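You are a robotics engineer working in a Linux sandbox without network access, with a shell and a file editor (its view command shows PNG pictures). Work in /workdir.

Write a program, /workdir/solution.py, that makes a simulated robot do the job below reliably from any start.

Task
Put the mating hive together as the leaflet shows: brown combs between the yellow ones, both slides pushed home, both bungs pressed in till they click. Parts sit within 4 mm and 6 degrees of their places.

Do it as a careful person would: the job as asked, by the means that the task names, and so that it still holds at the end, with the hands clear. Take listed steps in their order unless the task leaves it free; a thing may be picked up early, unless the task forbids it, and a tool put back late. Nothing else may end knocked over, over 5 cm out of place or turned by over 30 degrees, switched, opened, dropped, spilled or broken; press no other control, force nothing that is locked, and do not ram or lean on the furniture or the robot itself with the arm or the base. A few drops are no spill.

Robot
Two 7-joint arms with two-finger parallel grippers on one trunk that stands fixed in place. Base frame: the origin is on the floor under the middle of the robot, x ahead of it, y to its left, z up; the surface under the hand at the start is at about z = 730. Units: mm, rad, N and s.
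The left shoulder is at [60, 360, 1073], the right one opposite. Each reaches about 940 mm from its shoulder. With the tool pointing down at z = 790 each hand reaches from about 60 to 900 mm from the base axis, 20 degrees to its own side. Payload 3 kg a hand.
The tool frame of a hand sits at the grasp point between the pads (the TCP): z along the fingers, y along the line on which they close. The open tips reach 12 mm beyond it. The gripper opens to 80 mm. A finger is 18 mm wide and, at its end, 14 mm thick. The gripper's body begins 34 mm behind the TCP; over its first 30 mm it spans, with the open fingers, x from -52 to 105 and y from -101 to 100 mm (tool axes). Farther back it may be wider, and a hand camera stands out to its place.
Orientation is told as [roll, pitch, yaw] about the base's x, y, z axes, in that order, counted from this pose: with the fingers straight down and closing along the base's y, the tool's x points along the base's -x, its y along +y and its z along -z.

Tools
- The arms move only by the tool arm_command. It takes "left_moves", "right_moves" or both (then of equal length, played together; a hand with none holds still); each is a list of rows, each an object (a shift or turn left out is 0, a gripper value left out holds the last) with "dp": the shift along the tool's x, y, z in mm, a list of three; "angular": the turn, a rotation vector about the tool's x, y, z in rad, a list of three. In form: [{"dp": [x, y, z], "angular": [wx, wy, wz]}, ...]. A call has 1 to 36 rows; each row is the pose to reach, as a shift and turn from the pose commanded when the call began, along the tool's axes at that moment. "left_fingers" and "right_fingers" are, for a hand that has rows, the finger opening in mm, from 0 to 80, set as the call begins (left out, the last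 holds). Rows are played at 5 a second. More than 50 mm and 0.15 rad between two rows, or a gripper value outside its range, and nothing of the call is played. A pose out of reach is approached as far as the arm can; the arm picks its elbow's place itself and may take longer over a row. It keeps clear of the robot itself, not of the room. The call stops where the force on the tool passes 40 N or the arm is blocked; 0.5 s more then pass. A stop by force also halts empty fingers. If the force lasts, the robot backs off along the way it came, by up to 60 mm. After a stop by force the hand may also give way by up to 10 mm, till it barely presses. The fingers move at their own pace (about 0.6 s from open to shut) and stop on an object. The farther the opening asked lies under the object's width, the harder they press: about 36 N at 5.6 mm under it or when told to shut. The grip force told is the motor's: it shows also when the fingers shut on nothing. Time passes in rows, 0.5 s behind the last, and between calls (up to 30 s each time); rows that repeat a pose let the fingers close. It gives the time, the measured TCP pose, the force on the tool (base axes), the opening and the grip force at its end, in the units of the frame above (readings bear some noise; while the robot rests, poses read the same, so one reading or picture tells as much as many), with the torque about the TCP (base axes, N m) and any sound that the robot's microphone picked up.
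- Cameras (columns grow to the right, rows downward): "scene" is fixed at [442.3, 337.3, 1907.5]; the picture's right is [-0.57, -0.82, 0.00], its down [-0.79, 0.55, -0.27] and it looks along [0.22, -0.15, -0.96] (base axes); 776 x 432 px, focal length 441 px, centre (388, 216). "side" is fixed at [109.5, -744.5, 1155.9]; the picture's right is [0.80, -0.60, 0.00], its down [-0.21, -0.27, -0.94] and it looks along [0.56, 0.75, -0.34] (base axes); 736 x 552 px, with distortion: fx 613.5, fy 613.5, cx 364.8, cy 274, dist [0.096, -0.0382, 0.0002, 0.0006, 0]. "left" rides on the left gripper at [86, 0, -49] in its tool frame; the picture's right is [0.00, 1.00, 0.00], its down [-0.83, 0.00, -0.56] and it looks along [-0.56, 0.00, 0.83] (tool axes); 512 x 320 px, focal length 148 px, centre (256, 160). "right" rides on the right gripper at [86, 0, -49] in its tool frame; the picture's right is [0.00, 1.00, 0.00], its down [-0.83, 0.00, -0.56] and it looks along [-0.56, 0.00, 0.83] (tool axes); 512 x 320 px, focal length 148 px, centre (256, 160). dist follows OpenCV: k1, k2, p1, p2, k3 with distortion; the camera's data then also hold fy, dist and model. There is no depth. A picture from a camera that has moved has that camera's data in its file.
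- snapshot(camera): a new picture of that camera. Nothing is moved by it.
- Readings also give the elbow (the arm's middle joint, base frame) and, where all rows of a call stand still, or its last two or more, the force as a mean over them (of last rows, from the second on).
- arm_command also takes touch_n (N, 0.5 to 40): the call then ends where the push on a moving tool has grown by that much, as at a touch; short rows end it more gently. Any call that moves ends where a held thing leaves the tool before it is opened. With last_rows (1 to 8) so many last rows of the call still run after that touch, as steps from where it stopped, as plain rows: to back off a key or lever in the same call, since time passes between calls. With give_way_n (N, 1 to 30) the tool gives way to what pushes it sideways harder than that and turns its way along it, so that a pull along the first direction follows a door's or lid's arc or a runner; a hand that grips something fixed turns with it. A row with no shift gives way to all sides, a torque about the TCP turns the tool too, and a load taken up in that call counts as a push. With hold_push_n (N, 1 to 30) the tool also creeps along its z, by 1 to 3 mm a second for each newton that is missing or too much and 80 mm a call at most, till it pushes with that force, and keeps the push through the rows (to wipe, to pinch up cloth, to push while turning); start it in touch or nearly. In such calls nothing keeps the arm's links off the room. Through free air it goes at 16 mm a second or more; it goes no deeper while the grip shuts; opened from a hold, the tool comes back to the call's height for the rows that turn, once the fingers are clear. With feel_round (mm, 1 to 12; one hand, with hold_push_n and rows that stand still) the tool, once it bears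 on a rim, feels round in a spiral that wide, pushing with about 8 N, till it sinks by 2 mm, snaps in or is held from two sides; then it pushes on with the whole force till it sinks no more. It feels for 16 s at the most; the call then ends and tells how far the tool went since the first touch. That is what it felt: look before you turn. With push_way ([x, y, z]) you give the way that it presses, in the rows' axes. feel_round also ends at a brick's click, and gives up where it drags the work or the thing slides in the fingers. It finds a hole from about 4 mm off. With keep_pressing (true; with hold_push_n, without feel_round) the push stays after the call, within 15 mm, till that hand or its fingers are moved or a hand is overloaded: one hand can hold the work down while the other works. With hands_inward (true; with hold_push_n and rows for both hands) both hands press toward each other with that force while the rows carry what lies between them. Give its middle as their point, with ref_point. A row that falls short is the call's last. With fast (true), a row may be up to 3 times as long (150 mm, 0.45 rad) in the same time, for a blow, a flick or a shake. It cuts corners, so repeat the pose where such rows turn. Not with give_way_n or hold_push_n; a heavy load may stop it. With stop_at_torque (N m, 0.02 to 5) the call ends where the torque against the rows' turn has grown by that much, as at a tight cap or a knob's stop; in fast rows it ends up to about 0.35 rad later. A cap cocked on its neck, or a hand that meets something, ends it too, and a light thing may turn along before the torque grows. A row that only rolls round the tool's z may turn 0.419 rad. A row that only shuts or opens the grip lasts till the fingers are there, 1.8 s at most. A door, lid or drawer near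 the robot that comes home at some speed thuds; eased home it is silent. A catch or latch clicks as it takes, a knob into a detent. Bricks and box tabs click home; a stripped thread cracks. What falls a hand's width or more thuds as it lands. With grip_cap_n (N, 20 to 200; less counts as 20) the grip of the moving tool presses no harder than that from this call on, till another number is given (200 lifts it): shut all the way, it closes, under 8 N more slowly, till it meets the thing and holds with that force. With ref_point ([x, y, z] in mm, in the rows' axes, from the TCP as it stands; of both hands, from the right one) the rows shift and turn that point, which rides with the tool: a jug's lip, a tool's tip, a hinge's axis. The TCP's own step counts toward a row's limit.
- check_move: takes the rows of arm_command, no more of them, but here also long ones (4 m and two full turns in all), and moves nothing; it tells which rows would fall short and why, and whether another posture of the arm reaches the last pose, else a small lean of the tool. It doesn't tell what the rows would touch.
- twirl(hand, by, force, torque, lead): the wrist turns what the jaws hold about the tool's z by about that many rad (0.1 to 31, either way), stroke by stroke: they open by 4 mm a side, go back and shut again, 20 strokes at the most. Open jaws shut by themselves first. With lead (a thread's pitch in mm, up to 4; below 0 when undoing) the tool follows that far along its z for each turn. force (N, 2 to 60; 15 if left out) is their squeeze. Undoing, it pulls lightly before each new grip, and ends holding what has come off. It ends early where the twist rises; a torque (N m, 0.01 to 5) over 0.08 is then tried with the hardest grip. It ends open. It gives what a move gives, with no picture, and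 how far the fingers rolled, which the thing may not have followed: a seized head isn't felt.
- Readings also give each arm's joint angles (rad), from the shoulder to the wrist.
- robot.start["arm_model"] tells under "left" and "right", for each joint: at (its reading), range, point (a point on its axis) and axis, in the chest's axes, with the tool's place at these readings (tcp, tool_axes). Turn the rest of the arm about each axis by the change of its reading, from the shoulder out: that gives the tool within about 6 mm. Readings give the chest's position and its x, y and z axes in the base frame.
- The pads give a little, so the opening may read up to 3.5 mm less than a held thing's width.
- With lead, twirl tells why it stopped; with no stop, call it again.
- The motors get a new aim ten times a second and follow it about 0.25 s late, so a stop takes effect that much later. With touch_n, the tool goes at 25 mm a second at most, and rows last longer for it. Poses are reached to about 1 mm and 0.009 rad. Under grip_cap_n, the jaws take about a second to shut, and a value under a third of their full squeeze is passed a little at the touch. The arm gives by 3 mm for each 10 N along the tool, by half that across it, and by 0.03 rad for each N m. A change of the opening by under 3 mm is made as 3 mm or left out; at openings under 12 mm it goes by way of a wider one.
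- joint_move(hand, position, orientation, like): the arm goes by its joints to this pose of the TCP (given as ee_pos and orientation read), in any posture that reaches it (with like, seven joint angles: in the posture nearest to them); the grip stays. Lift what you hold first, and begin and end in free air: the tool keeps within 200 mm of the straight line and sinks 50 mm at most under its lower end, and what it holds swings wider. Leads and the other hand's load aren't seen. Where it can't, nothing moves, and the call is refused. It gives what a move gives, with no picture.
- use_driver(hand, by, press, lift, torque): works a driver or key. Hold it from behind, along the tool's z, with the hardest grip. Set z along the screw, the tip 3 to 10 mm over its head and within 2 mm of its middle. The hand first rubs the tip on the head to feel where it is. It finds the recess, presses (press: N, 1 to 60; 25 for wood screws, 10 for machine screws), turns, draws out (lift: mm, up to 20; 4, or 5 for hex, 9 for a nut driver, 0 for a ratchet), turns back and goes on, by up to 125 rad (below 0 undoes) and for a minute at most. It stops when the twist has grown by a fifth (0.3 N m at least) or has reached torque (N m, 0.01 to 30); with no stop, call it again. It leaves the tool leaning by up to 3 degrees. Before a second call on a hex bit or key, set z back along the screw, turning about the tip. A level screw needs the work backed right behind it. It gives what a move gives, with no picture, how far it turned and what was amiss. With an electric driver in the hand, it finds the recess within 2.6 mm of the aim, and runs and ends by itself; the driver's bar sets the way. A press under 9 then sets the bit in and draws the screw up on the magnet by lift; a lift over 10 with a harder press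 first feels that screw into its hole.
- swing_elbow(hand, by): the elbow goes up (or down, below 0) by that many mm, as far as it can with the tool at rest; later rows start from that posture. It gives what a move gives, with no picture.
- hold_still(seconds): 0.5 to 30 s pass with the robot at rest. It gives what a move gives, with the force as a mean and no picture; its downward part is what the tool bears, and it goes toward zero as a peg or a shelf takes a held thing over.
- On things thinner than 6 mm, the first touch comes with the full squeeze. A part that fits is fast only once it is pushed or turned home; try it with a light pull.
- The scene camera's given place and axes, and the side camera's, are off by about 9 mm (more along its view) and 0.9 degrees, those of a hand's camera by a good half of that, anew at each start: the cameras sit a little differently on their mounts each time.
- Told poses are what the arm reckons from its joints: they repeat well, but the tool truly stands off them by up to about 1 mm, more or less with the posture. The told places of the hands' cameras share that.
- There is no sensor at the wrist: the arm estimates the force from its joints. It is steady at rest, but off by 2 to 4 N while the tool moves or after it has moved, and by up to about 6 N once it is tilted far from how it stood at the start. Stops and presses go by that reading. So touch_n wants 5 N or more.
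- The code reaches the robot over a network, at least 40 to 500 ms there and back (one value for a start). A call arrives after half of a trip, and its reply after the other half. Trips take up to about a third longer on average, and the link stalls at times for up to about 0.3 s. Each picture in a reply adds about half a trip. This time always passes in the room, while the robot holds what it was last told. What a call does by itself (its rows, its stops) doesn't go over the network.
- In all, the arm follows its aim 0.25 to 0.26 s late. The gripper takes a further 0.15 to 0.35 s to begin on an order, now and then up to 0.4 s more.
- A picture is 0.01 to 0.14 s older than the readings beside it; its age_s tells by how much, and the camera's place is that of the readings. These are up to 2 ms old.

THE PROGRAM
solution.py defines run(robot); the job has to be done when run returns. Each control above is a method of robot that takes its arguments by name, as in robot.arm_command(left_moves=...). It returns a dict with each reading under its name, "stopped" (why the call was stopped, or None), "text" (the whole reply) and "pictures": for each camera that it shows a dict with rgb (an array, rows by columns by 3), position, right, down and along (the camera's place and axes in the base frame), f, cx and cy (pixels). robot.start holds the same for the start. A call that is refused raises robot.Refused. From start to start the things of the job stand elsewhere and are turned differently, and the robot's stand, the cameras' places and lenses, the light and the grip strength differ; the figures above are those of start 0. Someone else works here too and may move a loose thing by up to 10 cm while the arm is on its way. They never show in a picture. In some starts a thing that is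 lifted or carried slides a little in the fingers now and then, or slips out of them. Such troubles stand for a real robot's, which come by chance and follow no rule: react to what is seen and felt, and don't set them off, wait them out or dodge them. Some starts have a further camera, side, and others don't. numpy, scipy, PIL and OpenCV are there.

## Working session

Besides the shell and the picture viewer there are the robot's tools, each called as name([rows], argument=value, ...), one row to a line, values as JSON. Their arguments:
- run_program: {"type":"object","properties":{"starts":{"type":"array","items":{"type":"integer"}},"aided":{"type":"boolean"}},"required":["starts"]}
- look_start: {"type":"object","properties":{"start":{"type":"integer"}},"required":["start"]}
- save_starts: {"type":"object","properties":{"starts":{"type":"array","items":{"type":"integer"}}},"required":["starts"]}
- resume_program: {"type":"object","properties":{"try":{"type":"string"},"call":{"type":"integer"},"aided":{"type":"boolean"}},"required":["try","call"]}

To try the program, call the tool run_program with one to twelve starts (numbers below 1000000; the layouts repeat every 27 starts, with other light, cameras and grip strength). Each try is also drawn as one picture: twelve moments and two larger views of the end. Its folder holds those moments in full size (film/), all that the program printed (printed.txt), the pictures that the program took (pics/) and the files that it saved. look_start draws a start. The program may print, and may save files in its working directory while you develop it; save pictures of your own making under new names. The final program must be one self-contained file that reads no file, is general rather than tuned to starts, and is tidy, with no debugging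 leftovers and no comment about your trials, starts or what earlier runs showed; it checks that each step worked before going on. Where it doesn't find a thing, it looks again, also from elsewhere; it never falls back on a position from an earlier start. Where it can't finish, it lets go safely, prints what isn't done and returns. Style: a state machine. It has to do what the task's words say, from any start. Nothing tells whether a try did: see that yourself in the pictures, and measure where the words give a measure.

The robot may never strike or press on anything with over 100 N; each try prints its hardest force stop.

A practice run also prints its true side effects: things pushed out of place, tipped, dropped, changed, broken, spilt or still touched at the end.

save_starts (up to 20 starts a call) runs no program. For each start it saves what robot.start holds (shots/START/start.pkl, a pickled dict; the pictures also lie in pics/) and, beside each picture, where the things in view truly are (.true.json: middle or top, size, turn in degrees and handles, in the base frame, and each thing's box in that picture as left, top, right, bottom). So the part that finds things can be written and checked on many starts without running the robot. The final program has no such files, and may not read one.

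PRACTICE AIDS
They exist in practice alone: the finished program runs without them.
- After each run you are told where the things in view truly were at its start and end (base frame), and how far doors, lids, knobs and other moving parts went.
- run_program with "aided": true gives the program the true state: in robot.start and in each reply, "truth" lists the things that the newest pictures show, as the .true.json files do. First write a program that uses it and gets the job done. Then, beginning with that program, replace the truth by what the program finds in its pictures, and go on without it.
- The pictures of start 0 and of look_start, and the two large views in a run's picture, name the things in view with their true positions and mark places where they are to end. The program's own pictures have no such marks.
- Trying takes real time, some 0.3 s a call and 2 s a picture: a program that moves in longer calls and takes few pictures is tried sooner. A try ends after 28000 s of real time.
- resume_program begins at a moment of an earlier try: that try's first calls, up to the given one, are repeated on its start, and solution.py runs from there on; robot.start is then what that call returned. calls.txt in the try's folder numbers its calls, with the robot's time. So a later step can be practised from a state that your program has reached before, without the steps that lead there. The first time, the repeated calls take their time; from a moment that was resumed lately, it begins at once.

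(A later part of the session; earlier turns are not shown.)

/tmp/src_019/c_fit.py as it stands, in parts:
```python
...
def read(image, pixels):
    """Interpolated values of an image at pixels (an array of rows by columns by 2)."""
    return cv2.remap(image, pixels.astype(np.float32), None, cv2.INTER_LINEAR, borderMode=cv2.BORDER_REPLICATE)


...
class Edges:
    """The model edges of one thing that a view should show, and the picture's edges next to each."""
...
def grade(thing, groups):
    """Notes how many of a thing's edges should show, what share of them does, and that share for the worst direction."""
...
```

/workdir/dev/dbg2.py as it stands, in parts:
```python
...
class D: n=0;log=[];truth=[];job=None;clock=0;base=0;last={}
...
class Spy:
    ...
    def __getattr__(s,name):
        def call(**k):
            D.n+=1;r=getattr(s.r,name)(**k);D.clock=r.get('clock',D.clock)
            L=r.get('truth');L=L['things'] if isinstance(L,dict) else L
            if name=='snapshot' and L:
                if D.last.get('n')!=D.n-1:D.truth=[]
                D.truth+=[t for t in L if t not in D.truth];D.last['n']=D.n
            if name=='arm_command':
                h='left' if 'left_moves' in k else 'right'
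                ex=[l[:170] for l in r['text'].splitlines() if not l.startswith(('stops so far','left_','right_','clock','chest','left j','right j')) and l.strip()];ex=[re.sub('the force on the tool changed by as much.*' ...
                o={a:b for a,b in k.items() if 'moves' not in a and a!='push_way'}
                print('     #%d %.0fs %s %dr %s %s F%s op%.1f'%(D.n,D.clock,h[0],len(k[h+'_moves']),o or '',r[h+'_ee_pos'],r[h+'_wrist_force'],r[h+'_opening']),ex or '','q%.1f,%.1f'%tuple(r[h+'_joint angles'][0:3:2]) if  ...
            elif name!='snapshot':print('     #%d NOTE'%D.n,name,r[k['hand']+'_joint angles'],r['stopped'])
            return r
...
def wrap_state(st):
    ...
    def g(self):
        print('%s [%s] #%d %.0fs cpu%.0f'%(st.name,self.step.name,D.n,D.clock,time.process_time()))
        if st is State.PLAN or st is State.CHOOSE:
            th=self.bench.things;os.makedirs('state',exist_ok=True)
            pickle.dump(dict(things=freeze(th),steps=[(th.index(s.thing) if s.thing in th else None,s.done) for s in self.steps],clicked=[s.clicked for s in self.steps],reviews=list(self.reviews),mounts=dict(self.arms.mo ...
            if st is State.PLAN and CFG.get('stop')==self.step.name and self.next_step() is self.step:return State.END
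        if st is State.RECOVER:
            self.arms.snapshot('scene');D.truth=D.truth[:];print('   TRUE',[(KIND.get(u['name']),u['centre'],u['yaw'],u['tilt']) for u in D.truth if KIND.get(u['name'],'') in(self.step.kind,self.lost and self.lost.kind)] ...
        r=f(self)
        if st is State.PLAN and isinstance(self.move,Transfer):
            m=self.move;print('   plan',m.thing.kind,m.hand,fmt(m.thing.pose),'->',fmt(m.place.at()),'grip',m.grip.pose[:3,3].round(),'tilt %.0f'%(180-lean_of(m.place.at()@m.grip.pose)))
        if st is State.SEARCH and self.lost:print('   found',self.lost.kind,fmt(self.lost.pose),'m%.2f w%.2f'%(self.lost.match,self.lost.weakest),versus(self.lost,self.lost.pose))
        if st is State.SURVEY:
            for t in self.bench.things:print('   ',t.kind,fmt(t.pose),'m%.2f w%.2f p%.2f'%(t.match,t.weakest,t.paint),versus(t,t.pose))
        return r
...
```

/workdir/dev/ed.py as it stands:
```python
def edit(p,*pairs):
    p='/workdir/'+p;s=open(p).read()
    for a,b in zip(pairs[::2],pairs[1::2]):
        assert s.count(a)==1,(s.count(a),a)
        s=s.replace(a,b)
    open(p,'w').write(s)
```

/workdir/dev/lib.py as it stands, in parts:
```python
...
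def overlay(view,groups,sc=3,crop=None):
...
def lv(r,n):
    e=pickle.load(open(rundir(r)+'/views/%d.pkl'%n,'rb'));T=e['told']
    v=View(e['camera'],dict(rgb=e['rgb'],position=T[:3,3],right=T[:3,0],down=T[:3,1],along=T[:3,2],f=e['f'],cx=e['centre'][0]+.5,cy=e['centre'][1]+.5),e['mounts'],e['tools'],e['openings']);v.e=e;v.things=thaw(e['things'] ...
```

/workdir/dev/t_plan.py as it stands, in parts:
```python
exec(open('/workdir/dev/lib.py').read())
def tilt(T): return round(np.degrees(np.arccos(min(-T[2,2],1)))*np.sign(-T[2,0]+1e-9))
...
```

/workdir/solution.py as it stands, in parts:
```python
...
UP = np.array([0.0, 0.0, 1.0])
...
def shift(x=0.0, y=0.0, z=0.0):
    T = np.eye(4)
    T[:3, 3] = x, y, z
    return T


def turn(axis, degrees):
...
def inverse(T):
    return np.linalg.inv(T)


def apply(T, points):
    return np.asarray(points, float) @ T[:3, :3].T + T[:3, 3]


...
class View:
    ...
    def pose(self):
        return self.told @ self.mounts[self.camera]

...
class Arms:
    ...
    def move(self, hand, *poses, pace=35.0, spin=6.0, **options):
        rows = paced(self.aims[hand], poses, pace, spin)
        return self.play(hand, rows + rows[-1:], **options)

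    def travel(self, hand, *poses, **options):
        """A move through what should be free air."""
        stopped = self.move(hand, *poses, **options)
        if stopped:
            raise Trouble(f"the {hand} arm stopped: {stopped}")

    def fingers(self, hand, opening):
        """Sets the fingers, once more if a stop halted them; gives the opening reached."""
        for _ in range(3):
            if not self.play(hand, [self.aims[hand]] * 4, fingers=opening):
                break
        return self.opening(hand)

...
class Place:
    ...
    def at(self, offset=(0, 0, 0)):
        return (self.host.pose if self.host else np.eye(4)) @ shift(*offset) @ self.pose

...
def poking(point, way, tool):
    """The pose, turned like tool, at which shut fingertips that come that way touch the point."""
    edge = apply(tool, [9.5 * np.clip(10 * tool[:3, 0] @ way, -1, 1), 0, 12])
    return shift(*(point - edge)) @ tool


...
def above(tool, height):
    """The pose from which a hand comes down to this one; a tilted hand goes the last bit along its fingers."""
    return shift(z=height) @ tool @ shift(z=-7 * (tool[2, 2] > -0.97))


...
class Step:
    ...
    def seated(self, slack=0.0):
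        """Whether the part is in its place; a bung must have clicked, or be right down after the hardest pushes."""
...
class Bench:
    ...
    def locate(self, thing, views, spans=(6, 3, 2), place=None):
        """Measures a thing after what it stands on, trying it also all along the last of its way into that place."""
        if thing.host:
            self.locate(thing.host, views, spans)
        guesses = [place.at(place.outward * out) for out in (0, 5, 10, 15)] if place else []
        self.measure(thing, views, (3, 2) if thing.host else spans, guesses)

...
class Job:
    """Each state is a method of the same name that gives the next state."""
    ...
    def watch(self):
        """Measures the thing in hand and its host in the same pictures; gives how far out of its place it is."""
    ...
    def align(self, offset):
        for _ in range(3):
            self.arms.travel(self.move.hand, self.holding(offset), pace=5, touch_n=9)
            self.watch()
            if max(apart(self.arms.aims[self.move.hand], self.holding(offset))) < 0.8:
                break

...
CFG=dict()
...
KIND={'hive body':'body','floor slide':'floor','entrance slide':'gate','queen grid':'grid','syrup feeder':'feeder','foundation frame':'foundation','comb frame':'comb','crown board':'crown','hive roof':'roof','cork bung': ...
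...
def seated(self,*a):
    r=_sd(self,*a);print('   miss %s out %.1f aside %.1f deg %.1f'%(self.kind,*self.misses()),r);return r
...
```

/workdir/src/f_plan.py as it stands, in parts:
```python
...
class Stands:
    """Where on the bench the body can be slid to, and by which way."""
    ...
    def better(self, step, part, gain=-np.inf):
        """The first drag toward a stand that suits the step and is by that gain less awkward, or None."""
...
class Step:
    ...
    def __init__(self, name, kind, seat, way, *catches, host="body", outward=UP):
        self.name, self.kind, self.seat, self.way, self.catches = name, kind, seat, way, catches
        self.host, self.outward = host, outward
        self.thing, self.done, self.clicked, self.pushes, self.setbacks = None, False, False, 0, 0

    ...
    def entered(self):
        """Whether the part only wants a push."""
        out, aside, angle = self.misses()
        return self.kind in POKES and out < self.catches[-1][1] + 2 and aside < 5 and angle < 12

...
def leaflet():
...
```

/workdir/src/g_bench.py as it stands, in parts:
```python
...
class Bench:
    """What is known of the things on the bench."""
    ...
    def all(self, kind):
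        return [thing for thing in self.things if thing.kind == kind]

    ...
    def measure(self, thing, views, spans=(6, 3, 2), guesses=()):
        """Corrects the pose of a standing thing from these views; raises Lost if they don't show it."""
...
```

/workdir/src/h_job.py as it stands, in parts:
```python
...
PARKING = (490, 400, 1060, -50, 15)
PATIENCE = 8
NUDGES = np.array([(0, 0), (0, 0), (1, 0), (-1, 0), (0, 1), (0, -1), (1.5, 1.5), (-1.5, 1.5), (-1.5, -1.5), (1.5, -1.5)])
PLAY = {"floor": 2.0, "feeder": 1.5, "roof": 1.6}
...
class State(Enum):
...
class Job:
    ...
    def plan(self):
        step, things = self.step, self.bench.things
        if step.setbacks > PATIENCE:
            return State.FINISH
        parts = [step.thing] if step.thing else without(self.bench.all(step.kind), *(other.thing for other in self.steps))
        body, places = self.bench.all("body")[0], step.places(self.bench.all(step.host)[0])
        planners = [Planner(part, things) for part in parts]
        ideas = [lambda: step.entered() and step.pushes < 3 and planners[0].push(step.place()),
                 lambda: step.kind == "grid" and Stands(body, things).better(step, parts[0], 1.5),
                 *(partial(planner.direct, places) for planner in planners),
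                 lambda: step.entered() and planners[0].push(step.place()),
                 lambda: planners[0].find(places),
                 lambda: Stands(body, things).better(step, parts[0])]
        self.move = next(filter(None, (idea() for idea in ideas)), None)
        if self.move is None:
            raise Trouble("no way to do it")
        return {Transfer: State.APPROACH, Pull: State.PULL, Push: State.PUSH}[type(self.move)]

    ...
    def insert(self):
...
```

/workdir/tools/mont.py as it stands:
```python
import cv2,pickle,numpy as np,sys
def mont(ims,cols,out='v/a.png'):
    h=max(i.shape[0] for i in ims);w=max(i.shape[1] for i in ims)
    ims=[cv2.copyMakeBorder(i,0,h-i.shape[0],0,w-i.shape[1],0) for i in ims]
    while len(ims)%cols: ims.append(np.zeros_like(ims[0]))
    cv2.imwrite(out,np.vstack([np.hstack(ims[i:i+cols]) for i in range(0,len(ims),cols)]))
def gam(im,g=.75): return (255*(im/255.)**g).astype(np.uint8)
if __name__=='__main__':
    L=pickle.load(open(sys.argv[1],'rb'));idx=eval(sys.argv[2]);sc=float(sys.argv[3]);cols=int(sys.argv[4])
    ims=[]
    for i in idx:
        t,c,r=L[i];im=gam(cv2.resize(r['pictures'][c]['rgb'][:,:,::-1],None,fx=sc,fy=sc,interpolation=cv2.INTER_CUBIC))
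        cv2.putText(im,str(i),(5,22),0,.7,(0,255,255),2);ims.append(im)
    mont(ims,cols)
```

```bash
cd /workdir; cat > /tmp/e1.py <<'EOF'
import sys; sys.path.insert(0,'/workdir/dev')
from ed import edit
edit('src/h_job.py',
"PATIENCE = 8\n","PATIENCE = 8  # Setbacks in one step.\nMOST_MOVES = 20  # Plans for one step.\nTIME_LIMIT = 2400\n",
"""        if step.setbacks > PATIENCE:
            return State.FINISH
""","""        step.plans += 1
        if step.setbacks > PATIENCE or step.plans > MOST_MOVES or self.arms.reply["clock"] > TIME_LIMIT:
            return State.FINISH
""",
"lambda: Stands(body, things).better(step, parts[0])]","lambda: (step.entered() or not step.thing) and Stands(body, things).better(step, parts[0])]")
edit('src/f_plan.py',
"self.thing, self.done, self.clicked, self.pushes, self.setbacks = None, False, False, 0, 0",
"self.thing, self.done, self.clicked = None, False, False\n        self.plans = self.pushes = self.setbacks = 0")
edit('dev/dbg2.py',
"            D.n+=1;r=getattr","            if D.n>CFG.get('calls',1300) or D.clock>2800 or time.process_time()>2000: raise SystemError('WATCHDOG')\n            D.n+=1;r=getattr",
"        print('%s [%s] #%d","        D.tr=getattr(D,'tr',0)+1\n        if D.tr>900: raise SystemError('WATCHDOG')\n        print('%s [%s] #%d")
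EOF
python /tmp/e1.py; dev/lg 024_start6 150 70
```

```text
GRIP [brown comb 2] #153 288s cpu35
     #154 290s l 6r  [614.9, 248.4, 864.9] F[2.2, -1.8, 0.1] op28.5  
   see v[155] rack m0.70 w0.65 n463 d[-0.1 -0.1  0. ] 0.1deg err[-0.3  0.2  0.3] yaw-84/-84 tilt0
   see v[155] comb m0.77 w0.55 n80 d[-1.  -0.  -0.5] 0.2deg err[-0.4  0.5 -0.9] yaw-84/-84 tilt0
     #156 293s l 13r {touch_n: 9} [614.1, 248.0, 836.7] F[1.4, -1.8, 0.7] op28.5  
     #157 295s l 4r {fingers: 0.0} [614.1, 248.0, 836.8] F[1.4, -1.8, 0.4] op15.0  
CARRY [brown comb 2] #157 295s cpu35
     #158 297s l 8r  [614.0, 248.0, 858.4] F[1.2, 0.3, 0.0] op15.0  
     #159 301s l 16r  [727.8, 52.4, 955.9] F[0.5, -0.5, 1.6] op15.0  
INSERT [brown comb 2] #159 301s cpu35
   see v[160, 161] comb(held) m0.75 w0.68 n119 d[-0.7 -0.3 -0.3] 0.3deg err[-0.5  0.9 -1.5] yaw-91/-91 tilt0
   see v[160, 161] body m0.74 w0.68 n777 d[ 1.3  0.5 -0.1] 0.1deg err[0.6 0.4 0.3] yaw-90/-91 tilt0
     #162 306s l 22r {touch_n: 9} [730.4, 53.4, 866.3] F[1.2, -0.5, 0.2] op15.0  
     #163 307s l 2r {touch_n: 9} [729.2, 53.4, 866.4] F[0.9, -0.2, 0.1] op15.0  
   see v[164, 165] comb(held) m0.75 w0.60 n67 d[ 0.2  0.2 -0.1] 0.2deg err[-1.5  0.3 -1. ] yaw-90/-90 tilt1
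   see v[164, 165] body m0.70 w0.54 n838 d[-0.2 -0.9 -0.1] 0.1deg err[ 0.4 -0.5  0.2] yaw-90/-91 tilt0
     #166 308s l 2r {touch_n: 9} [729.7, 52.2, 865.8] F[1.5, -0.9, 0.1] op15.0  
   see v[167, 168] comb(held) m0.76 w0.58 n66 d[-0.  -0.3 -0.4] 0.1deg err[-0.4  0.4 -1.2] yaw-90/-90 tilt0
   see v[167, 168] body m0.74 w0.58 n835 d[ 0.2 -0.1 -0.1] 0.0deg err[ 0.6 -0.5  0.1] yaw-90/-91 tilt0
     #169 312s l 15r {touch_n: 8} [729.9, 51.6, 849.5] F[1.7, -0.1, 1.1] op15.0  
   see v[170, 171] comb(held) m0.77 w0.57 n53 d[-1.  -0.  -0.4] 0.9deg err[-2.1  0.8 -1.1] yaw-90/-90 tilt0
   see v[170, 171] body m0.72 w0.60 n788 d[ 0.1 -0.5 -0.1] 0.0deg err[ 0.7 -1.  -0.1] yaw-90/-91 tilt0
     #172 315s l 7r {touch_n: 7} [730.0, 51.7, 847.6] F[0.9, 0.3, 2.0] op15.0 [stopped in row 7 (left hand): TOUCH] 
RELEASE [brown comb 2] #172 315s cpu36
     #173 317s l 4r {fingers: 20.0} [730.0, 51.7, 847.6] F[1.0, 0.2, 1.9] op20.1  
     #174 318s l 6r  [730.2, 51.1, 892.3] F[0.7, -1.0, 2.0] op20.1  
CHECK [brown comb 2] #174 318s cpu36
   see v[175, 176] body m0.73 w0.56 n867 d[-0.1  0.9 -0. ] 0.1deg err[ 0.6 -0.1 -0.1] yaw-90/-91 tilt0
   see v[175, 176] comb m0.77 w0.62 n107 d[ 0.  -0.4  2.8] 0.3deg err[-1.8  1.6  2.7] yaw-90/-91 tilt0
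   miss comb out 3.3 aside 1.1 deg 0.8 False
brown comb 2: it isnt home
RECOVER [brown comb 2] #176 318s cpu37
   TRUE [(comb, [598.0, 406.0, 794.0], -84.0, 0), (comb, [606.0, 327.0, 794.0], -84.0, 0), (comb, [730.0, 51.0, 805.0], -91.0, 0)]
     #178 321s l 4r {fingers: 28.0} [730.1, 51.2, 892.1] F[0.8, -1.0, 2.0] op27.9  
     #179 323s l 8r  [729.8, 51.8, 962.1] F[1.3, -1.1, 0.8] op27.9  
CHOOSE [brown comb 2] #179 323s cpu37
PLAN [brown comb 2] #179 323s cpu37
   plan comb left (727.7 52.8 761.7 y-90.8 l0.7) -> (728.9 52.7 758.4 y-90.8 l0.1) grip [ 0.  0. 90.] tilt 0
APPROACH [brown comb 2] #179 323s cpu37
     #180 331s l 35r {fingers: 28.0} [729.1, 52.6, 921.2] F[1.0, -0.4, 1.8] op27.9  
   see v[181, 182] body m0.75 w0.70 n726 d[ 0.3  0.5 -0. ] 0.0deg err[ 0.9  0.3 -0.1] yaw-90/-91 tilt0
   see v[181, 182] comb m0.76 w0.65 n97 d[ 0.2 -0.5 -0.7] 1.1deg err[-1.3  1.6  2. ] yaw-90/-91 tilt0
GRIP [brown comb 2] #182 331s cpu37
     #183 333s l 6r  [728.4, 52.3, 878.7] F[0.6, -1.5, 2.3] op27.9  
   see v[184] body m0.73 w0.61 n548 d[-0.1 -0.3 -0.1] 0.0deg err[ 0.8  0.  -0.2] yaw-90/-91 tilt0
   see v[184] comb m0.75 w0.51 n76 d[ 1.7 -0.  -0.8] 2.0deg err[0.4 1.3 1.1] yaw-91/-91 tilt0
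     #185 336s l 13r {touch_n: 9} [728.5, 52.0, 850.2] F[0.4, -0.6, 1.2] op27.9  
     #186 338s l 4r {fingers: 0.0} [728.5, 52.1, 850.2] F[0.2, -0.4, 1.0] op15.3  
CARRY [brown comb 2] #186 338s cpu37
     #187 340s l 8r  [728.5, 52.6, 872.2] F[2.1, -1.0, 0.3] op15.3  
     #188 342s l 7r  [728.9, 52.4, 956.7] F[1.5, -0.7, 1.3] op15.3  
INSERT [brown comb 2] #188 342s cpu37
   see v[189, 190] comb(held) m0.74 w0.68 n115 d[0.2 0.4 2.2] 2.2deg err[ 0.7  0.9 -1.6] yaw-90/-91 tilt2
   see v[189, 190] body m0.75 w0.71 n637 d[-0.   0.5 -0. ] 0.0deg err[ 0.8  0.5 -0.3] yaw-90/-91 tilt0
     #191 348s l 22r {touch_n: 9} [727.7, 52.5, 868.0] F[0.9, -0.4, 0.3] op15.3  
     #192 349s l 2r {touch_n: 9} [727.7, 52.5, 868.2] F[0.7, -0.5, 0.4] op15.3  
   see v[193, 194] comb(held) m0.72 w0.58 n68 d[-0.1 -0.1  0.2] 0.1deg err[ 1.4  1.2 -1.3] yaw-90/-91 tilt0
   see v[193, 194] body m0.73 w0.62 n639 d[-0.2 -0.3  0. ] 0.0deg err[ 0.6  0.2 -0.2] yaw-90/-91 tilt0
     #195 352s l 15r {touch_n: 8} [726.9, 52.1, 853.1] F[3.8, -0.3, 0.8] op15.3  
   see v[196, 197] comb(held) m0.76 w0.54 n47 d[-0.1 -0.2 -0.7] 1.0deg err[ 1.   0.7 -0.6] yaw-90/-91 tilt0
   see v[196, 197] body m0.70 w0.57 n587 d[ 0.2 -0.   0. ] 0.0deg err[ 0.8  0.2 -0.2] yaw-90/-91 tilt0
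     #198 355s l 7r {touch_n: 7} [728.6, 52.1, 850.9] F[1.4, 0.1, 1.9] op15.3 [stopped in row 6 (left hand): TOUCH] 
RELEASE [brown comb 2] #198 355s cpu38
     #199 356s l 4r {fingers: 20.0} [727.7, 52.2, 850.9] F[2.0, 0.2, 1.4] op20.1  
     #200 358s l 7r  [727.3, 52.2, 896.1] F[0.2, -1.5, -0.1] op20.1  
CHECK [brown comb 2] #200 358s cpu38
   see v[201, 202] body m0.75 w0.68 n703 d[-0.2  0.1 -0.1] 0.0deg err[-0.4  0.3 -0.3] yaw-90/-91 tilt0
   see v[201, 202] comb m0.77 w0.58 n108 d[-2.   0.3 -1.2] 0.7deg err[-0.2  1.  -1.1] yaw-91/-91 tilt0
   miss comb out -0.3 aside 1.2 deg 0.4 True
CHOOSE [brown comb 2] #202 358s cpu38
```

```bash
cd /workdir; grep -n "^PLAN" runs/024_start6/log.txt | head -12; cat dev/p2.py | head -30; cat > dev/p3.py <<'EOF'

OFF={'brown comb 2':(3.5,0),'brown comb 1':(-3,0),'brown comb 3':(0,2.5),'yellow frame by the grid':(-2.5,0),'yellow frame by the entrance':(3,0)}
def insert(self):
    thing, hand, grip, place, _ = self.move
    print('INSERT-X [%s] #%d'%(self.step.name,D.n))
    self.watch()
    self.arms.travel(hand, *map(self.holding, [place.way[0], 18*UP]), pace=5, touch_n=9)
    self.align(18*UP)
    dx,yaw=OFF[self.step.name];end=max(place.way[-1][2],-1.5)
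    def T(z): return place.host.pose@shift(dx,0,z)@place.pose@turn('z',yaw)@inverse(thing.pose)
    self.arms.move(hand,T(18),T(end or -1.5),pace=1.2,touch_n=7)
    return State.RELEASE
def check(self):
    thing,hand=self.move[:2];step=self.step;arms=self.arms
    print('CHECK-X [%s] #%d'%(self.step.name,D.n))
    place=step.place()
    def look():
        self.bench.locate(thing, self.look(), place=place);step.seated()
        print('  TRUE',[(u['centre'],u['yaw'],u['tilt']) for u in D.truth if KIND.get(u['name']) in('body',thing.kind) and np.linalg.norm(thing.middle-u['centre'])<(30 if KIND[u['name']]!='body' else 300)])
    def second():
        t=arms.tool(hand)
        arms.travel(hand,shift(z=25)@t@shift(x=-120));look();arms.travel(hand,t)
    look();second()
    top=apply(place.at(),[0,0,92]);t=arms.tool(hand)
    tool=poking(top,-UP,t)
    arms.travel(hand,above(tool,14),pace=8,fingers=0);arms.fingers(hand,0)
    r=arms.move(hand,above(tool,2),shift(z=-3)@tool,pace=1.2,touch_n=6)
    print('  touched at',(arms.tool(hand)-tool)[2,3])
    s=arms.tool(hand);ax=place.host.pose[:3,0]
    arms.move(hand,shift(*ax*4)@s,shift(*ax*-4)@s,shift(*ax*2)@s,s,pace=1.2,hold_push_n=6,push_way=(s[:3,:3].T@-UP).tolist())
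    print('  now at',(arms.tool(hand)-tool)[2,3])
    arms.travel(hand,t,pace=8);arms.fingers(hand,20)
    look();second()
    step.done=True
    return State.CHOOSE
Job.insert=insert;Job.check=check
EOF
N=$(grep "^PLAN \[brown comb 2" runs/024_start6/log.txt | head -1 | sed 's/.*#\([0-9]*\).*/\1/'); echo $N; ./mk2 "dict(resume=('runs/024_start6',$N),stop='crown board',calls=420)"; cat dev/p3.py >> solution.py; python -m py_compile solution.py
```

```text
34:PLAN [floor slide] #24 52s cpu25
64:PLAN [floor slide] #48 113s cpu26
78:PLAN [entrance slide] #56 126s cpu26
116:PLAN [queen grid] #83 170s cpu28
133:PLAN [queen grid] #97 199s cpu30
170:PLAN [feeder] #123 237s cpu33
205:PLAN [brown comb 2] #149 276s cpu35
248:PLAN [brown comb 2] #179 323s cpu37
282:PLAN [brown comb 1] #202 358s cpu38
321:PLAN [brown comb 1] #228 396s cpu40
337:PLAN [brown comb 1] #241 418s cpu43
352:PLAN [brown comb 1] #253 435s cpu45
def true_rel(J):
    J.arms.snapshot('scene');T={KIND.get(u['name']):u for u in D.truth};b=T['body']
    return apply(inverse(shift(*b['centre'])@turn('z',b['yaw'])@shift(18,0,-62.5)),T['floor']['centre']).round(1),b['centre'],b['yaw']
def experiment(J):
    a=J.arms;B=J.bench.all('body')[0];h='left';P0=B.pose.copy()
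    P1=shift(-85,-10)@P0
    for y,pace,lift in((-62,10,12),(-62,25,0),(-62,10,-4),(-62,10,25)):
        G=pinch(-45 if y>0 else 0,y,88,0,0)
        G=min((pinch(-45,y,88,s,t) for s in(0,180) for t in(0,15,-15)),key=lambda G:effort(h,P0@G,P1@G))
        J.reach(h,above(B.pose@G,70),36);J.bench.locate(B,J.look());a.travel(h,above(B.pose@G,2),B.pose@G,pace=8,touch_n=9);a.fingers(h,0)
        print('DRAG',y,pace,lift,'before',true_rel(J))
        S=B.pose.copy()
        for P in(P1,P0):
            L=shift(z=lift)
            a.travel(h,L@a.tool(h) if P is P1 else L@P1@G,L@P@G,pace=pace,spin=2);print('DRAG   ->',true_rel(J))
        a.travel(h,P0@G,pace=2);a.fingers(h,36);J.rise(h);B0=P0;J.bench.relocate(B,P0)
        J.steps[0].done=False;J.step=J.steps[0];J.steps[0].pushes=0;st=J.plan();st=J.push()
        if st is State.CHECK:J.check()
_run=Job.run
Job.run=lambda self,state:experiment(self)
149
```

resume_program(try="024_start6", call=149, aided=true)

```text
refused: try: one of 019_start8, 019_start13, 019_start16, 019_start25, 019_start4, 019_start6, 020_start16, 021_start0, 022_start0, 023_start0, 024_start0, 024_start9
```

```bash
cd /workdir; for s in 0 9; do grep "^PLAN" runs/024_start$s/log.txt | head -9; done
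```

```text
PLAN [floor slide] #24 60s cpu24
PLAN [floor slide] #48 129s cpu25
PLAN [entrance slide] #57 153s cpu26
PLAN [queen grid] #84 202s cpu28
PLAN [queen grid] #97 228s cpu30
PLAN [feeder] #125 286s cpu33
PLAN [brown comb 2] #151 334s cpu35
PLAN [brown comb 1] #180 398s cpu37
PLAN [brown comb 3] #204 446s cpu38
PLAN [floor slide] #24 52s cpu25
PLAN [floor slide] #48 113s cpu26
PLAN [entrance slide] #56 125s cpu26
PLAN [entrance slide] #70 158s cpu32
PLAN [queen grid] #97 203s cpu34
PLAN [queen grid] #111 233s cpu37
PLAN [feeder] #138 277s cpu40
PLAN [brown comb 2] #164 315s cpu42
PLAN [brown comb 2] #195 367s cpu44
```

```bash
cd /workdir; ./mk2 "dict(resume=('runs/024_start0',151),stop='crown board',calls=420)"; cat dev/p3.py >> solution.py; python -m py_compile solution.py
```

```text
(no output)
```

resume_program(try="024_start0", call=151, aided=true)

```text
start 0: the program ran to its end; ended at 891 s after 270 calls; force stops 0; side effects: none; picture: runs/025_start0/film.png
truly, at the start (base frame, mm): hive body middle [847.0, 42.0, 792.0], turned -81.0 degrees; floor slide middle [630.0, 35.0, 740.0], turned -88.0 degrees; entrance slide middle [623.0, -138.0, 772.0], turned -76.0 degrees; queen grid middle [639.0, -200.0, 788.0], turned -76.0 degrees; syrup feeder middle [630.0, -287.0, 779.0], turned -91.0 degrees; foundation frame middle [607.0, 262.0, 794.0], turned -87.0 degrees; comb frame middle [601.0, 382.0, 794.0], turned -87.0 degrees; comb frame middle [605.0, 302.0, 794.0], turned -87.0 degrees; comb frame middle [609.0, 222.0, 794.0], turned -87.0 degrees; foundation frame middle [603.0, 342.0, 794.0], turned -87.0 degrees; crown board middle [795.0, 406.0, 743.0], turned -99.0 degrees; hive roof middle [893.0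, -335.0, 775.0], turned -13.0 degrees; cork bung middle [594.0, -383.0, 741.0], turned -19.0 degrees; cork bung middle [652.0, -360.0, 741.0], turned -16.0 degrees; slotted block middle [632.0, -174.0, 743.0], turned -76.0 degrees; frame rack middle [605.0, 302.0, 783.0], turned -87.0 degrees
truly, at the end (base frame, mm): hive body middle [758.0, 24.0, 792.0], turned -79.0 degrees; floor slide middle [740.0, 2.0, 748.0], turned -79.0 degrees; entrance slide middle [732.0, 153.0, 785.0], turned -79.0 degrees; queen grid middle [774.0, -53.0, 800.0], turned 101.0 degrees; syrup feeder middle [780.0, -86.0, 797.0], turned -79.0 degrees; foundation frame middle [607.0, 262.0, 794.0], turned -87.0 degrees; comb frame middle [601.0, 382.0, 794.0], turned -87.0 degrees; comb frame middle [605.0, 302.0, 794.0], turned -87.0 degrees; comb frame middle [755.0, 38.0, 805.0], turned 101.0 degrees; foundation frame middle [603.0, 342.0, 794.0], turned -87.0 degrees; crown board middle [795.0, 406.0, 743.0], turned -99.0 degrees; hive roof middle [893.0, -335.0, 775.0], turned -13.0 degrees; cork bung middle [594.0, -383.0, 741.0], turned -19.0 degrees; cork bung middle [652.0, -360.0, 741.0], turned -16.0 degrees; frame rack middle [605.0, 302.0, 783.0], turned -87.0 degrees; slotted block middle [632.0, -174.0, 743.0], turned -75.0 degrees
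```

```bash
cd /workdir; dev/sm 025; dev/lg 025 150 90
```

```text
== 025_start0 SEARCH#415 874s
   RELEASE#170 brown comb 2: out of reach+++++++
   if D.n>CFG.get('calls',1300) or D.clock>2800 or time.process_time()>2000: raise SystemError('WATCHDOG')
   SystemError: WATCHDOG
CHOOSE [floor slide] #151 0s cpu1
PLAN [brown comb 2] #151 0s cpu1
   plan comb left (608.0 222.2 748.0 y93.1 l0.0) -> (754.7 43.2 759.1 y-80.1 l0.2) grip [ 0.  0. 90.] tilt 0
APPROACH [brown comb 2] #151 0s cpu1
     #153 NOTE joint_move [0.653, -0.579, -0.784, 2.571, -0.257, 0.85, -0.791] None
     #154 353s l 29r {fingers: 28.0} [607.4, 222.3, 907.6] F[-0.8, 0.2, 2.2] op27.5  
   see v[155, 156] rack m0.70 w0.65 n549 d[ 0.1  0.  -0. ] 0.0deg err[-1.   0.3  0.2] yaw93/-87 tilt0
   see v[155, 156] comb m0.73 w0.53 n102 d[ 0.8  0.5 -0.3] 0.2deg err[-0.1  0.7 -0.3] yaw92/-87 tilt0
GRIP [brown comb 2] #156 353s cpu1
     #157 356s l 6r  [608.5, 222.4, 865.5] F[0.5, 0.7, 1.2] op27.5  
   see v[158] rack m0.71 w0.62 n449 d[ 0.2  0.2 -0. ] 0.0deg err[-0.8  0.5  0.2] yaw92/-87 tilt0
   see v[158] comb m0.76 w0.58 n83 d[-0.5 -0.3 -0.2] 0.1deg err[-0.4  0.6 -0.5] yaw93/-87 tilt0
     #159 360s l 13r {touch_n: 9} [608.7, 222.4, 837.1] F[-0.2, -0.5, 1.5] op27.5  
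     #160 362s l 4r {fingers: 0.0} [608.7, 222.4, 837.2] F[-0.3, -0.5, 1.5] op15.2  
CARRY [brown comb 2] #160 362s cpu1
     #161 364s l 8r  [608.7, 222.4, 858.7] F[-0.5, -0.1, -1.1] op15.2  
     #162 372s l 36r  [728.2, 75.2, 957.0] F[0.7, 0.8, 0.6] op15.2  
     #163 375s l 9r  [754.8, 41.9, 956.9] F[-0.5, 0.5, -0.3] op15.2  
INSERT-X [brown comb 2] #163
   see v[164, 165] comb(held) m0.74 w0.65 n111 d[-1.3 -0.   1.3] 0.6deg err[ 1.3  0.2 -2.1] yaw-80/100 tilt1
   see v[164, 165] body m0.73 w0.66 n649 d[-0.7 -0.  -0.1] 0.1deg err[-0.3  0.5  0.4] yaw-79/-80 tilt0
     #166 382s l 22r {touch_n: 9} [753.1, 42.5, 867.9] F[1.4, -0.3, 0.3] op15.2  
     #167 383s l 2r {touch_n: 9} [753.0, 42.5, 867.8] F[1.5, -0.3, 0.3] op15.2  
   see v[168, 169] comb(held) m0.74 w0.61 n73 d[ 0.2 -0.2 -0.2] 0.2deg err[ 0.9  0.9 -1.1] yaw-79/100 tilt0
   see v[168, 169] body m0.64 w0.48 n643 d[ 0.5 -0.7 -0.1] 0.0deg err[ 0.2 -0.2  0.3] yaw-79/-80 tilt0
     #170 390s l 23r {touch_n: 7} [754.0, 39.7, 854.3] F[0.2, 0.9, 0.1] op15.2 [stopped in row 20 (left hand): TOUCH] 
RELEASE [brown comb 2] #170 390s cpu3
     #171 392s l 4r {fingers: 20.0} [754.2, 38.4, 854.0] F[-0.3, 1.5, -0.3] op20.2  
     #172 394s l 7r  [753.9, 37.8, 899.1] F[-0.1, 0.2, -0.1] op20.0  
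CHECK-X [brown comb 2] #172
   see v[173, 174] body m0.73 w0.66 n703 d[ 0.  -0.2 -0.1] 0.1deg err[0.2 0.6 0.2] yaw-79/-80 tilt0
   see v[173, 174] comb m0.74 w0.62 n107 d[-0.1  1.6 -1.1] 1.1deg err[0.8 0.4 3.3] yaw-79/100 tilt1
   miss comb out 3.5 aside 1.2 deg 1.1 False
  TRUE [([757.0, 26.0, 792.0], -80.0, 0), ([754.0, 41.0, 805.0], 100.0, 1)]
     #175 397s l 7r  [801.1, 47.8, 908.5] F[-0.2, 0.1, -0.5] op20.0 [left hand out of reach, approached as far as the arm can: row 3 (row 3: the arm is stretched; short by 12.0 mm and 0.0 rad)] 
brown comb 2: the left arm stopped: out of reach
RECOVER [brown comb 2] #175 397s cpu3
   TRUE [(comb, [601.0, 382.0, 794.0], -87.0, 0), (comb, [605.0, 302.0, 794.0], -87.0, 0), (comb, [754.0, 41.0, 805.0], 100.0, 0)]
     #177 400s l 4r {fingers: 28.0} [801.2, 47.8, 908.5] F[-0.2, 0.2, -0.6] op28.2  
     #178 402s l 8r  [787.4, 53.2, 979.1] F[1.1, 0.5, -0.7] op28.2  
CHOOSE [brown comb 2] #178 402s cpu3
PLAN [brown comb 2] #178 402s cpu3
   plan comb left (755.5 41.8 762.3 y-79.9 l1.1) -> (754.4 42.2 758.8 y-79.9 l0.2) grip [ 0.  0. 90.] tilt 0
APPROACH [brown comb 2] #178 402s cpu3
     #179 404s l 6r {fingers: 28.0} [754.1, 40.8, 922.1] F[-0.7, 0.1, -0.3] op28.2  
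   see v[180, 181] body m0.74 w0.68 n727 d[-0.2 -0.  -0.1] 0.0deg err[0.  0.6 0.1] yaw-79/-80 tilt0
   see v[180, 181] comb m0.76 w0.57 n88 d[-0.   0.3 -0.6] 0.8deg err[0.6 0.7 2.5] yaw-79/100 tilt0
GRIP [brown comb 2] #181 404s cpu3
     #182 407s l 6r  [753.5, 41.2, 879.1] F[0.4, -0.5, 0.7] op28.2  
   see v[183] body m0.73 w0.62 n536 d[ 0.2 -0.4 -0.1] 0.0deg err[0.2 0.2 0.1] yaw-79/-80 tilt0
   see v[183] comb m0.75 w0.51 n74 d[ 0.9  0.2 -1.1] 0.7deg err[1.6 0.5 1.4] yaw-80/100 tilt0
     #184 411s l 13r {touch_n: 9} [754.3, 40.9, 849.9] F[0.2, -1.2, 2.1] op28.2  
     #185 413s l 4r {fingers: 0.0} [754.3, 41.0, 850.0] F[0.3, -1.2, 2.1] op15.4  
CARRY [brown comb 2] #185 413s cpu3
     #186 416s l 8r  [754.0, 41.2, 871.9] F[0.3, 0.3, -2.4] op15.4  
     #187 418s l 7r  [754.3, 41.0, 956.4] F[0.7, -0.5, -0.4] op15.4  
INSERT-X [brown comb 2] #187
   see v[188, 189] comb(held) m0.75 w0.67 n111 d[1.2 0.4 2.5] 2.3deg err[ 0.6  0.2 -1.7] yaw-79/100 tilt2
   see v[188, 189] body m0.74 w0.70 n646 d[-0.5  0.4 -0. ] 0.0deg err[-0.3  0.6  0.1] yaw-79/-80 tilt0
     #190 424s l 22r {touch_n: 9} [753.8, 41.7, 868.8] F[-0.2, 0.0, 0.0] op15.4  
     #191 426s l 2r {touch_n: 9} [753.8, 41.6, 869.0] F[-0.2, -0.1, 0.1] op15.4  
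   see v[192, 193] comb(held) m0.73 w0.57 n70 d[ 0.  -0.1  0.2] 0.2deg err[ 0.8  1.  -1.3] yaw-79/100 tilt0
   see v[192, 193] body m0.70 w0.60 n634 d[ 0.6 -0.6 -0.1] 0.0deg err[ 0.3 -0.  -0. ] yaw-79/-80 tilt0
     #194 432s l 23r {touch_n: 7} [755.5, 37.4, 857.0] F[-0.5, 1.0, 1.9] op15.4 [stopped in row 19 (left hand): TOUCH] 
RELEASE [brown comb 2] #194 432s cpu4
     #195 434s l 4r {fingers: 20.0} [755.5, 37.3, 857.0] F[-0.6, 0.9, 2.1] op20.2  
     #196 436s l 7r  [755.3, 37.7, 901.9] F[1.2, 0.3, -0.5] op20.2  
CHECK-X [brown comb 2] #196
   see v[197, 198] body m0.74 w0.68 n691 d[ 0.   0.2 -0.1] 0.0deg err[ 0.3  0.2 -0.1] yaw-79/-80 tilt0
   see v[197, 198] comb m0.77 w0.60 n106 d[-0.6 -0.2 -0.4] 0.3deg err[ 0.1  2.6 -1.8] yaw-79/100 tilt3
   miss comb out 5.8 aside 4.2 deg 0.2 False
  TRUE [([757.0, 26.0, 792.0], -80.0, 0), ([755.0, 35.0, 812.0], 100.0, 3)]
     #199 439s l 7r  [811.1, 48.2, 915.5] F[-1.0, -0.6, -0.7] op20.2 [left hand out of reach, approached as far as the arm can: row 3 (row 3: the arm is stretched; short by 3.0 mm and 0.0 rad)] 
brown comb 2: the left arm stopped: out of reach
RECOVER [brown comb 2] #199 439s cpu4
   TRUE [(comb, [601.0, 382.0, 794.0], -87.0, 0), (comb, [605.0, 302.0, 794.0], -87.0, 0), (comb, [756.0, 30.0, 811.0], 100.0, 10)]
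     #201 441s l 4r {fingers: 28.0} [811.0, 48.2, 916.1] F[-1.0, -0.4, -0.5] op28.4  
     #202 444s l 8r  [796.2, 54.1, 987.1] F[1.7, 1.8, -1.0] op28.4  
SEARCH [brown comb 2] #202 444s cpu4
   see v[224, 216] roof m0.78 w0.76 n1194 d[-0.1  0.1 -0. ] 0.0deg err[ 0.1  0.8 -0.4] yaw167/-13 tilt0
   see v[220, 205] body m0.73 w0.71 n1766 d[-0.5  0.5 -0. ] 0.1deg err[-0.2  0.7 -0.1] yaw-79/-80 tilt0
   see v[207, 205] crown m0.85 w0.81 n872 d[-0.  -0.1  0. ] 0.0deg err[-1.   0.3  0. ] yaw-98/-99 tilt0
   see v[211, 218] rack m0.72 w0.64 n1042 d[-0.5 -0.2  0. ] 0.0deg err[-1.2  0.3  0.2] yaw93/-87 tilt0
   see v[222, 207] block m0.77 w0.74 n515 d[-0.4  0.8  0. ] 0.1deg 
   see v[207, 205] leaflet m0.66 w0.47 n655 d[-0.  -0.1 -0. ] 0.0deg 
   see v[218, 216] bung m0.68 w0.54 n59 d[-0.   0.1 -0. ] 0.0deg err[-1.   0.7  0.2] yaw0/-16 tilt0
   see v[216, 207] bung m0.67 w0.58 n58 d[ 0. -0. -0.] 0.0deg err[-0.9  0.9  0.2] yaw0/-19 tilt0
   miss floor out -0.0 aside 1.3 deg 0.9 True
   miss gate out 0.2 aside 2.4 deg 2.6 True
   miss grid out 1.9 aside 1.3 deg 2.8 True
```

```bash
cd /workdir; grep -A3 "CHECK-X" runs/025_start0/log.txt | grep -v "^--" | cut -c1-120; grep "  TRUE \[(\[" runs/025_start0/log.txt; cat > dev/t_fr.py <<'EOF'
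exec(open('/workdir/dev/lib.py').read())
v=lv('025_start0',173);th=v.things
B=Bench();B.things=th
body=B.all('body')[0];t=[t for t in th if t.kind=='comb' and t.host is body][0]
B.measure(body,[v])
st=leaflet()[4];st.thing=t;pl=st.place()
ims=[]
for out in (0,3.5):
    t.pose=pl.at((0,0,out))
    G=[Edges(v,t,th,2)];ims.append(overlay(v,G,5,25));grade(t,G);print(out,t.match,t.weakest)
h=max(i.shape[0] for i in ims)
cv2.imwrite('v/a.png',np.hstack([np.pad(i,((0,h-i.shape[0]),(0,4),(0,0))) for i in ims]))
EOF
OMP_NUM_THREADS=1 python dev/t_fr.py
```

```text
CHECK-X [brown comb 2] #172
   see v[173, 174] body m0.73 w0.66 n703 d[ 0.  -0.2 -0.1] 0.1deg err[0.2 0.6 0.2] yaw-79/-80 tilt0
   see v[173, 174] comb m0.74 w0.62 n107 d[-0.1  1.6 -1.1] 1.1deg err[0.8 0.4 3.3] yaw-79/100 tilt1
   miss comb out 3.5 aside 1.2 deg 1.1 False
CHECK-X [brown comb 2] #196
   see v[197, 198] body m0.74 w0.68 n691 d[ 0.   0.2 -0.1] 0.0deg err[ 0.3  0.2 -0.1] yaw-79/-80 tilt0
   see v[197, 198] comb m0.77 w0.60 n106 d[-0.6 -0.2 -0.4] 0.3deg err[ 0.1  2.6 -1.8] yaw-79/100 tilt3
   miss comb out 5.8 aside 4.2 deg 0.2 False
CHECK-X [brown comb 2] #243
   see v[244, 245] body m0.74 w0.67 n692 d[ 0.1 -0.  -0. ] 0.0deg err[-0.3 -0.1 -0.2] yaw-78/-79 tilt0
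   see v[244, 245] comb m0.77 w0.57 n106 d[-1.3  2.7 -5.8] 0.4deg err[ 0.3  0.8 -1. ] yaw-78/101 tilt0
   miss comb out -0.3 aside 0.6 deg 0.3 True
CHECK-X [brown comb 2] #267
   see v[268, 269] body m0.74 w0.70 n697 d[-0.3 -0.1 -0.1] 0.0deg err[-0.4  0.6 -0.3] yaw-78/-79 tilt0
   see v[268, 269] comb m0.77 w0.58 n106 d[-1.   2.2 -5.5] 0.3deg err[-0.5 -0.4 -0.9] yaw-78/101 tilt1
   miss comb out -0.1 aside 0.4 deg 0.4 True
CHECK-X [brown comb 2] #314
   see v[315, 316] body m0.74 w0.68 n697 d[-0.  0.  0.] 0.0deg err[-0.2  0.3 -0.3] yaw-78/-79 tilt0
   see v[315, 316] comb m0.76 w0.57 n106 d[-1.3  1.8 -5.4] 0.2deg err[-0.4  1.  -1. ] yaw-78/101 tilt0
   miss comb out -0.2 aside 0.5 deg 0.2 True
CHECK-X [brown comb 2] #338
   see v[339, 340] body m0.75 w0.69 n694 d[-0.1  0.2 -0. ] 0.0deg err[-0.2  0.1 -0.3] yaw-78/-79 tilt0
   see v[339, 340] comb m0.76 w0.57 n107 d[-1.6  3.  -5.8] 0.5deg err[-1.2  0.4 -0.9] yaw-78/101 tilt0
   miss comb out -0.1 aside 0.5 deg 0.7 True
CHECK-X [brown comb 2] #385
   see v[386, 387] body m0.75 w0.69 n695 d[-0.1 -0.3 -0.1] 0.0deg err[-0.2 -0.1 -0.4] yaw-78/-79 tilt0
   see v[386, 387] comb m0.76 w0.58 n106 d[-1.9  2.4 -5.8] 0.3deg err[ 0.3  0.7 -1.1] yaw-78/101 tilt0
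   miss comb out -0.3 aside 0.6 deg 0.2 True
CHECK-X [brown comb 2] #409
   see v[410, 411] body m0.75 w0.69 n696 d[-0. -0. -0.] 0.0deg err[-0.2 -0.3 -0.4] yaw-78/-79 tilt0
   see v[410, 411] comb m0.77 w0.57 n106 d[-1.3  1.9 -5.1] 0.3deg err[-0.4 -0.2 -1. ] yaw-78/101 tilt1
   miss comb out -0.2 aside 0.2 deg 0.2 True
  TRUE [([757.0, 26.0, 792.0], -80.0, 0), ([754.0, 41.0, 805.0], 100.0, 1)]
  TRUE [([757.0, 26.0, 792.0], -80.0, 0), ([755.0, 35.0, 812.0], 100.0, 3)]
  TRUE [([758.0, 25.0, 792.0], -79.0, 0), ([754.0, 39.0, 805.0], 101.0, 0)]
  TRUE [([758.0, 24.0, 792.0], -79.0, 0), ([755.0, 40.0, 805.0], 101.0, 1), ([756.0, 39.0, 805.0], 101.0, 0)]
  TRUE [([758.0, 24.0, 792.0], -79.0, 0), ([755.0, 38.0, 805.0], 101.0, 0)]
  TRUE [([758.0, 24.0, 792.0], -79.0, 0), ([756.0, 39.0, 805.0], 101.0, 0)]
  TRUE [([758.0, 24.0, 792.0], -79.0, 0), ([754.0, 37.0, 805.0], 101.0, 1), ([754.0, 38.0, 805.0], 101.0, 0)]
  TRUE [([758.0, 24.0, 792.0], -79.0, 0), ([755.0, 36.0, 805.0], 101.0, 3), ([755.0, 39.0, 805.0], 101.0, 1)]
0 0.7135923435901366 0.5386903906945388
3.5 0.6002978675426816 0.4819448870509733
```

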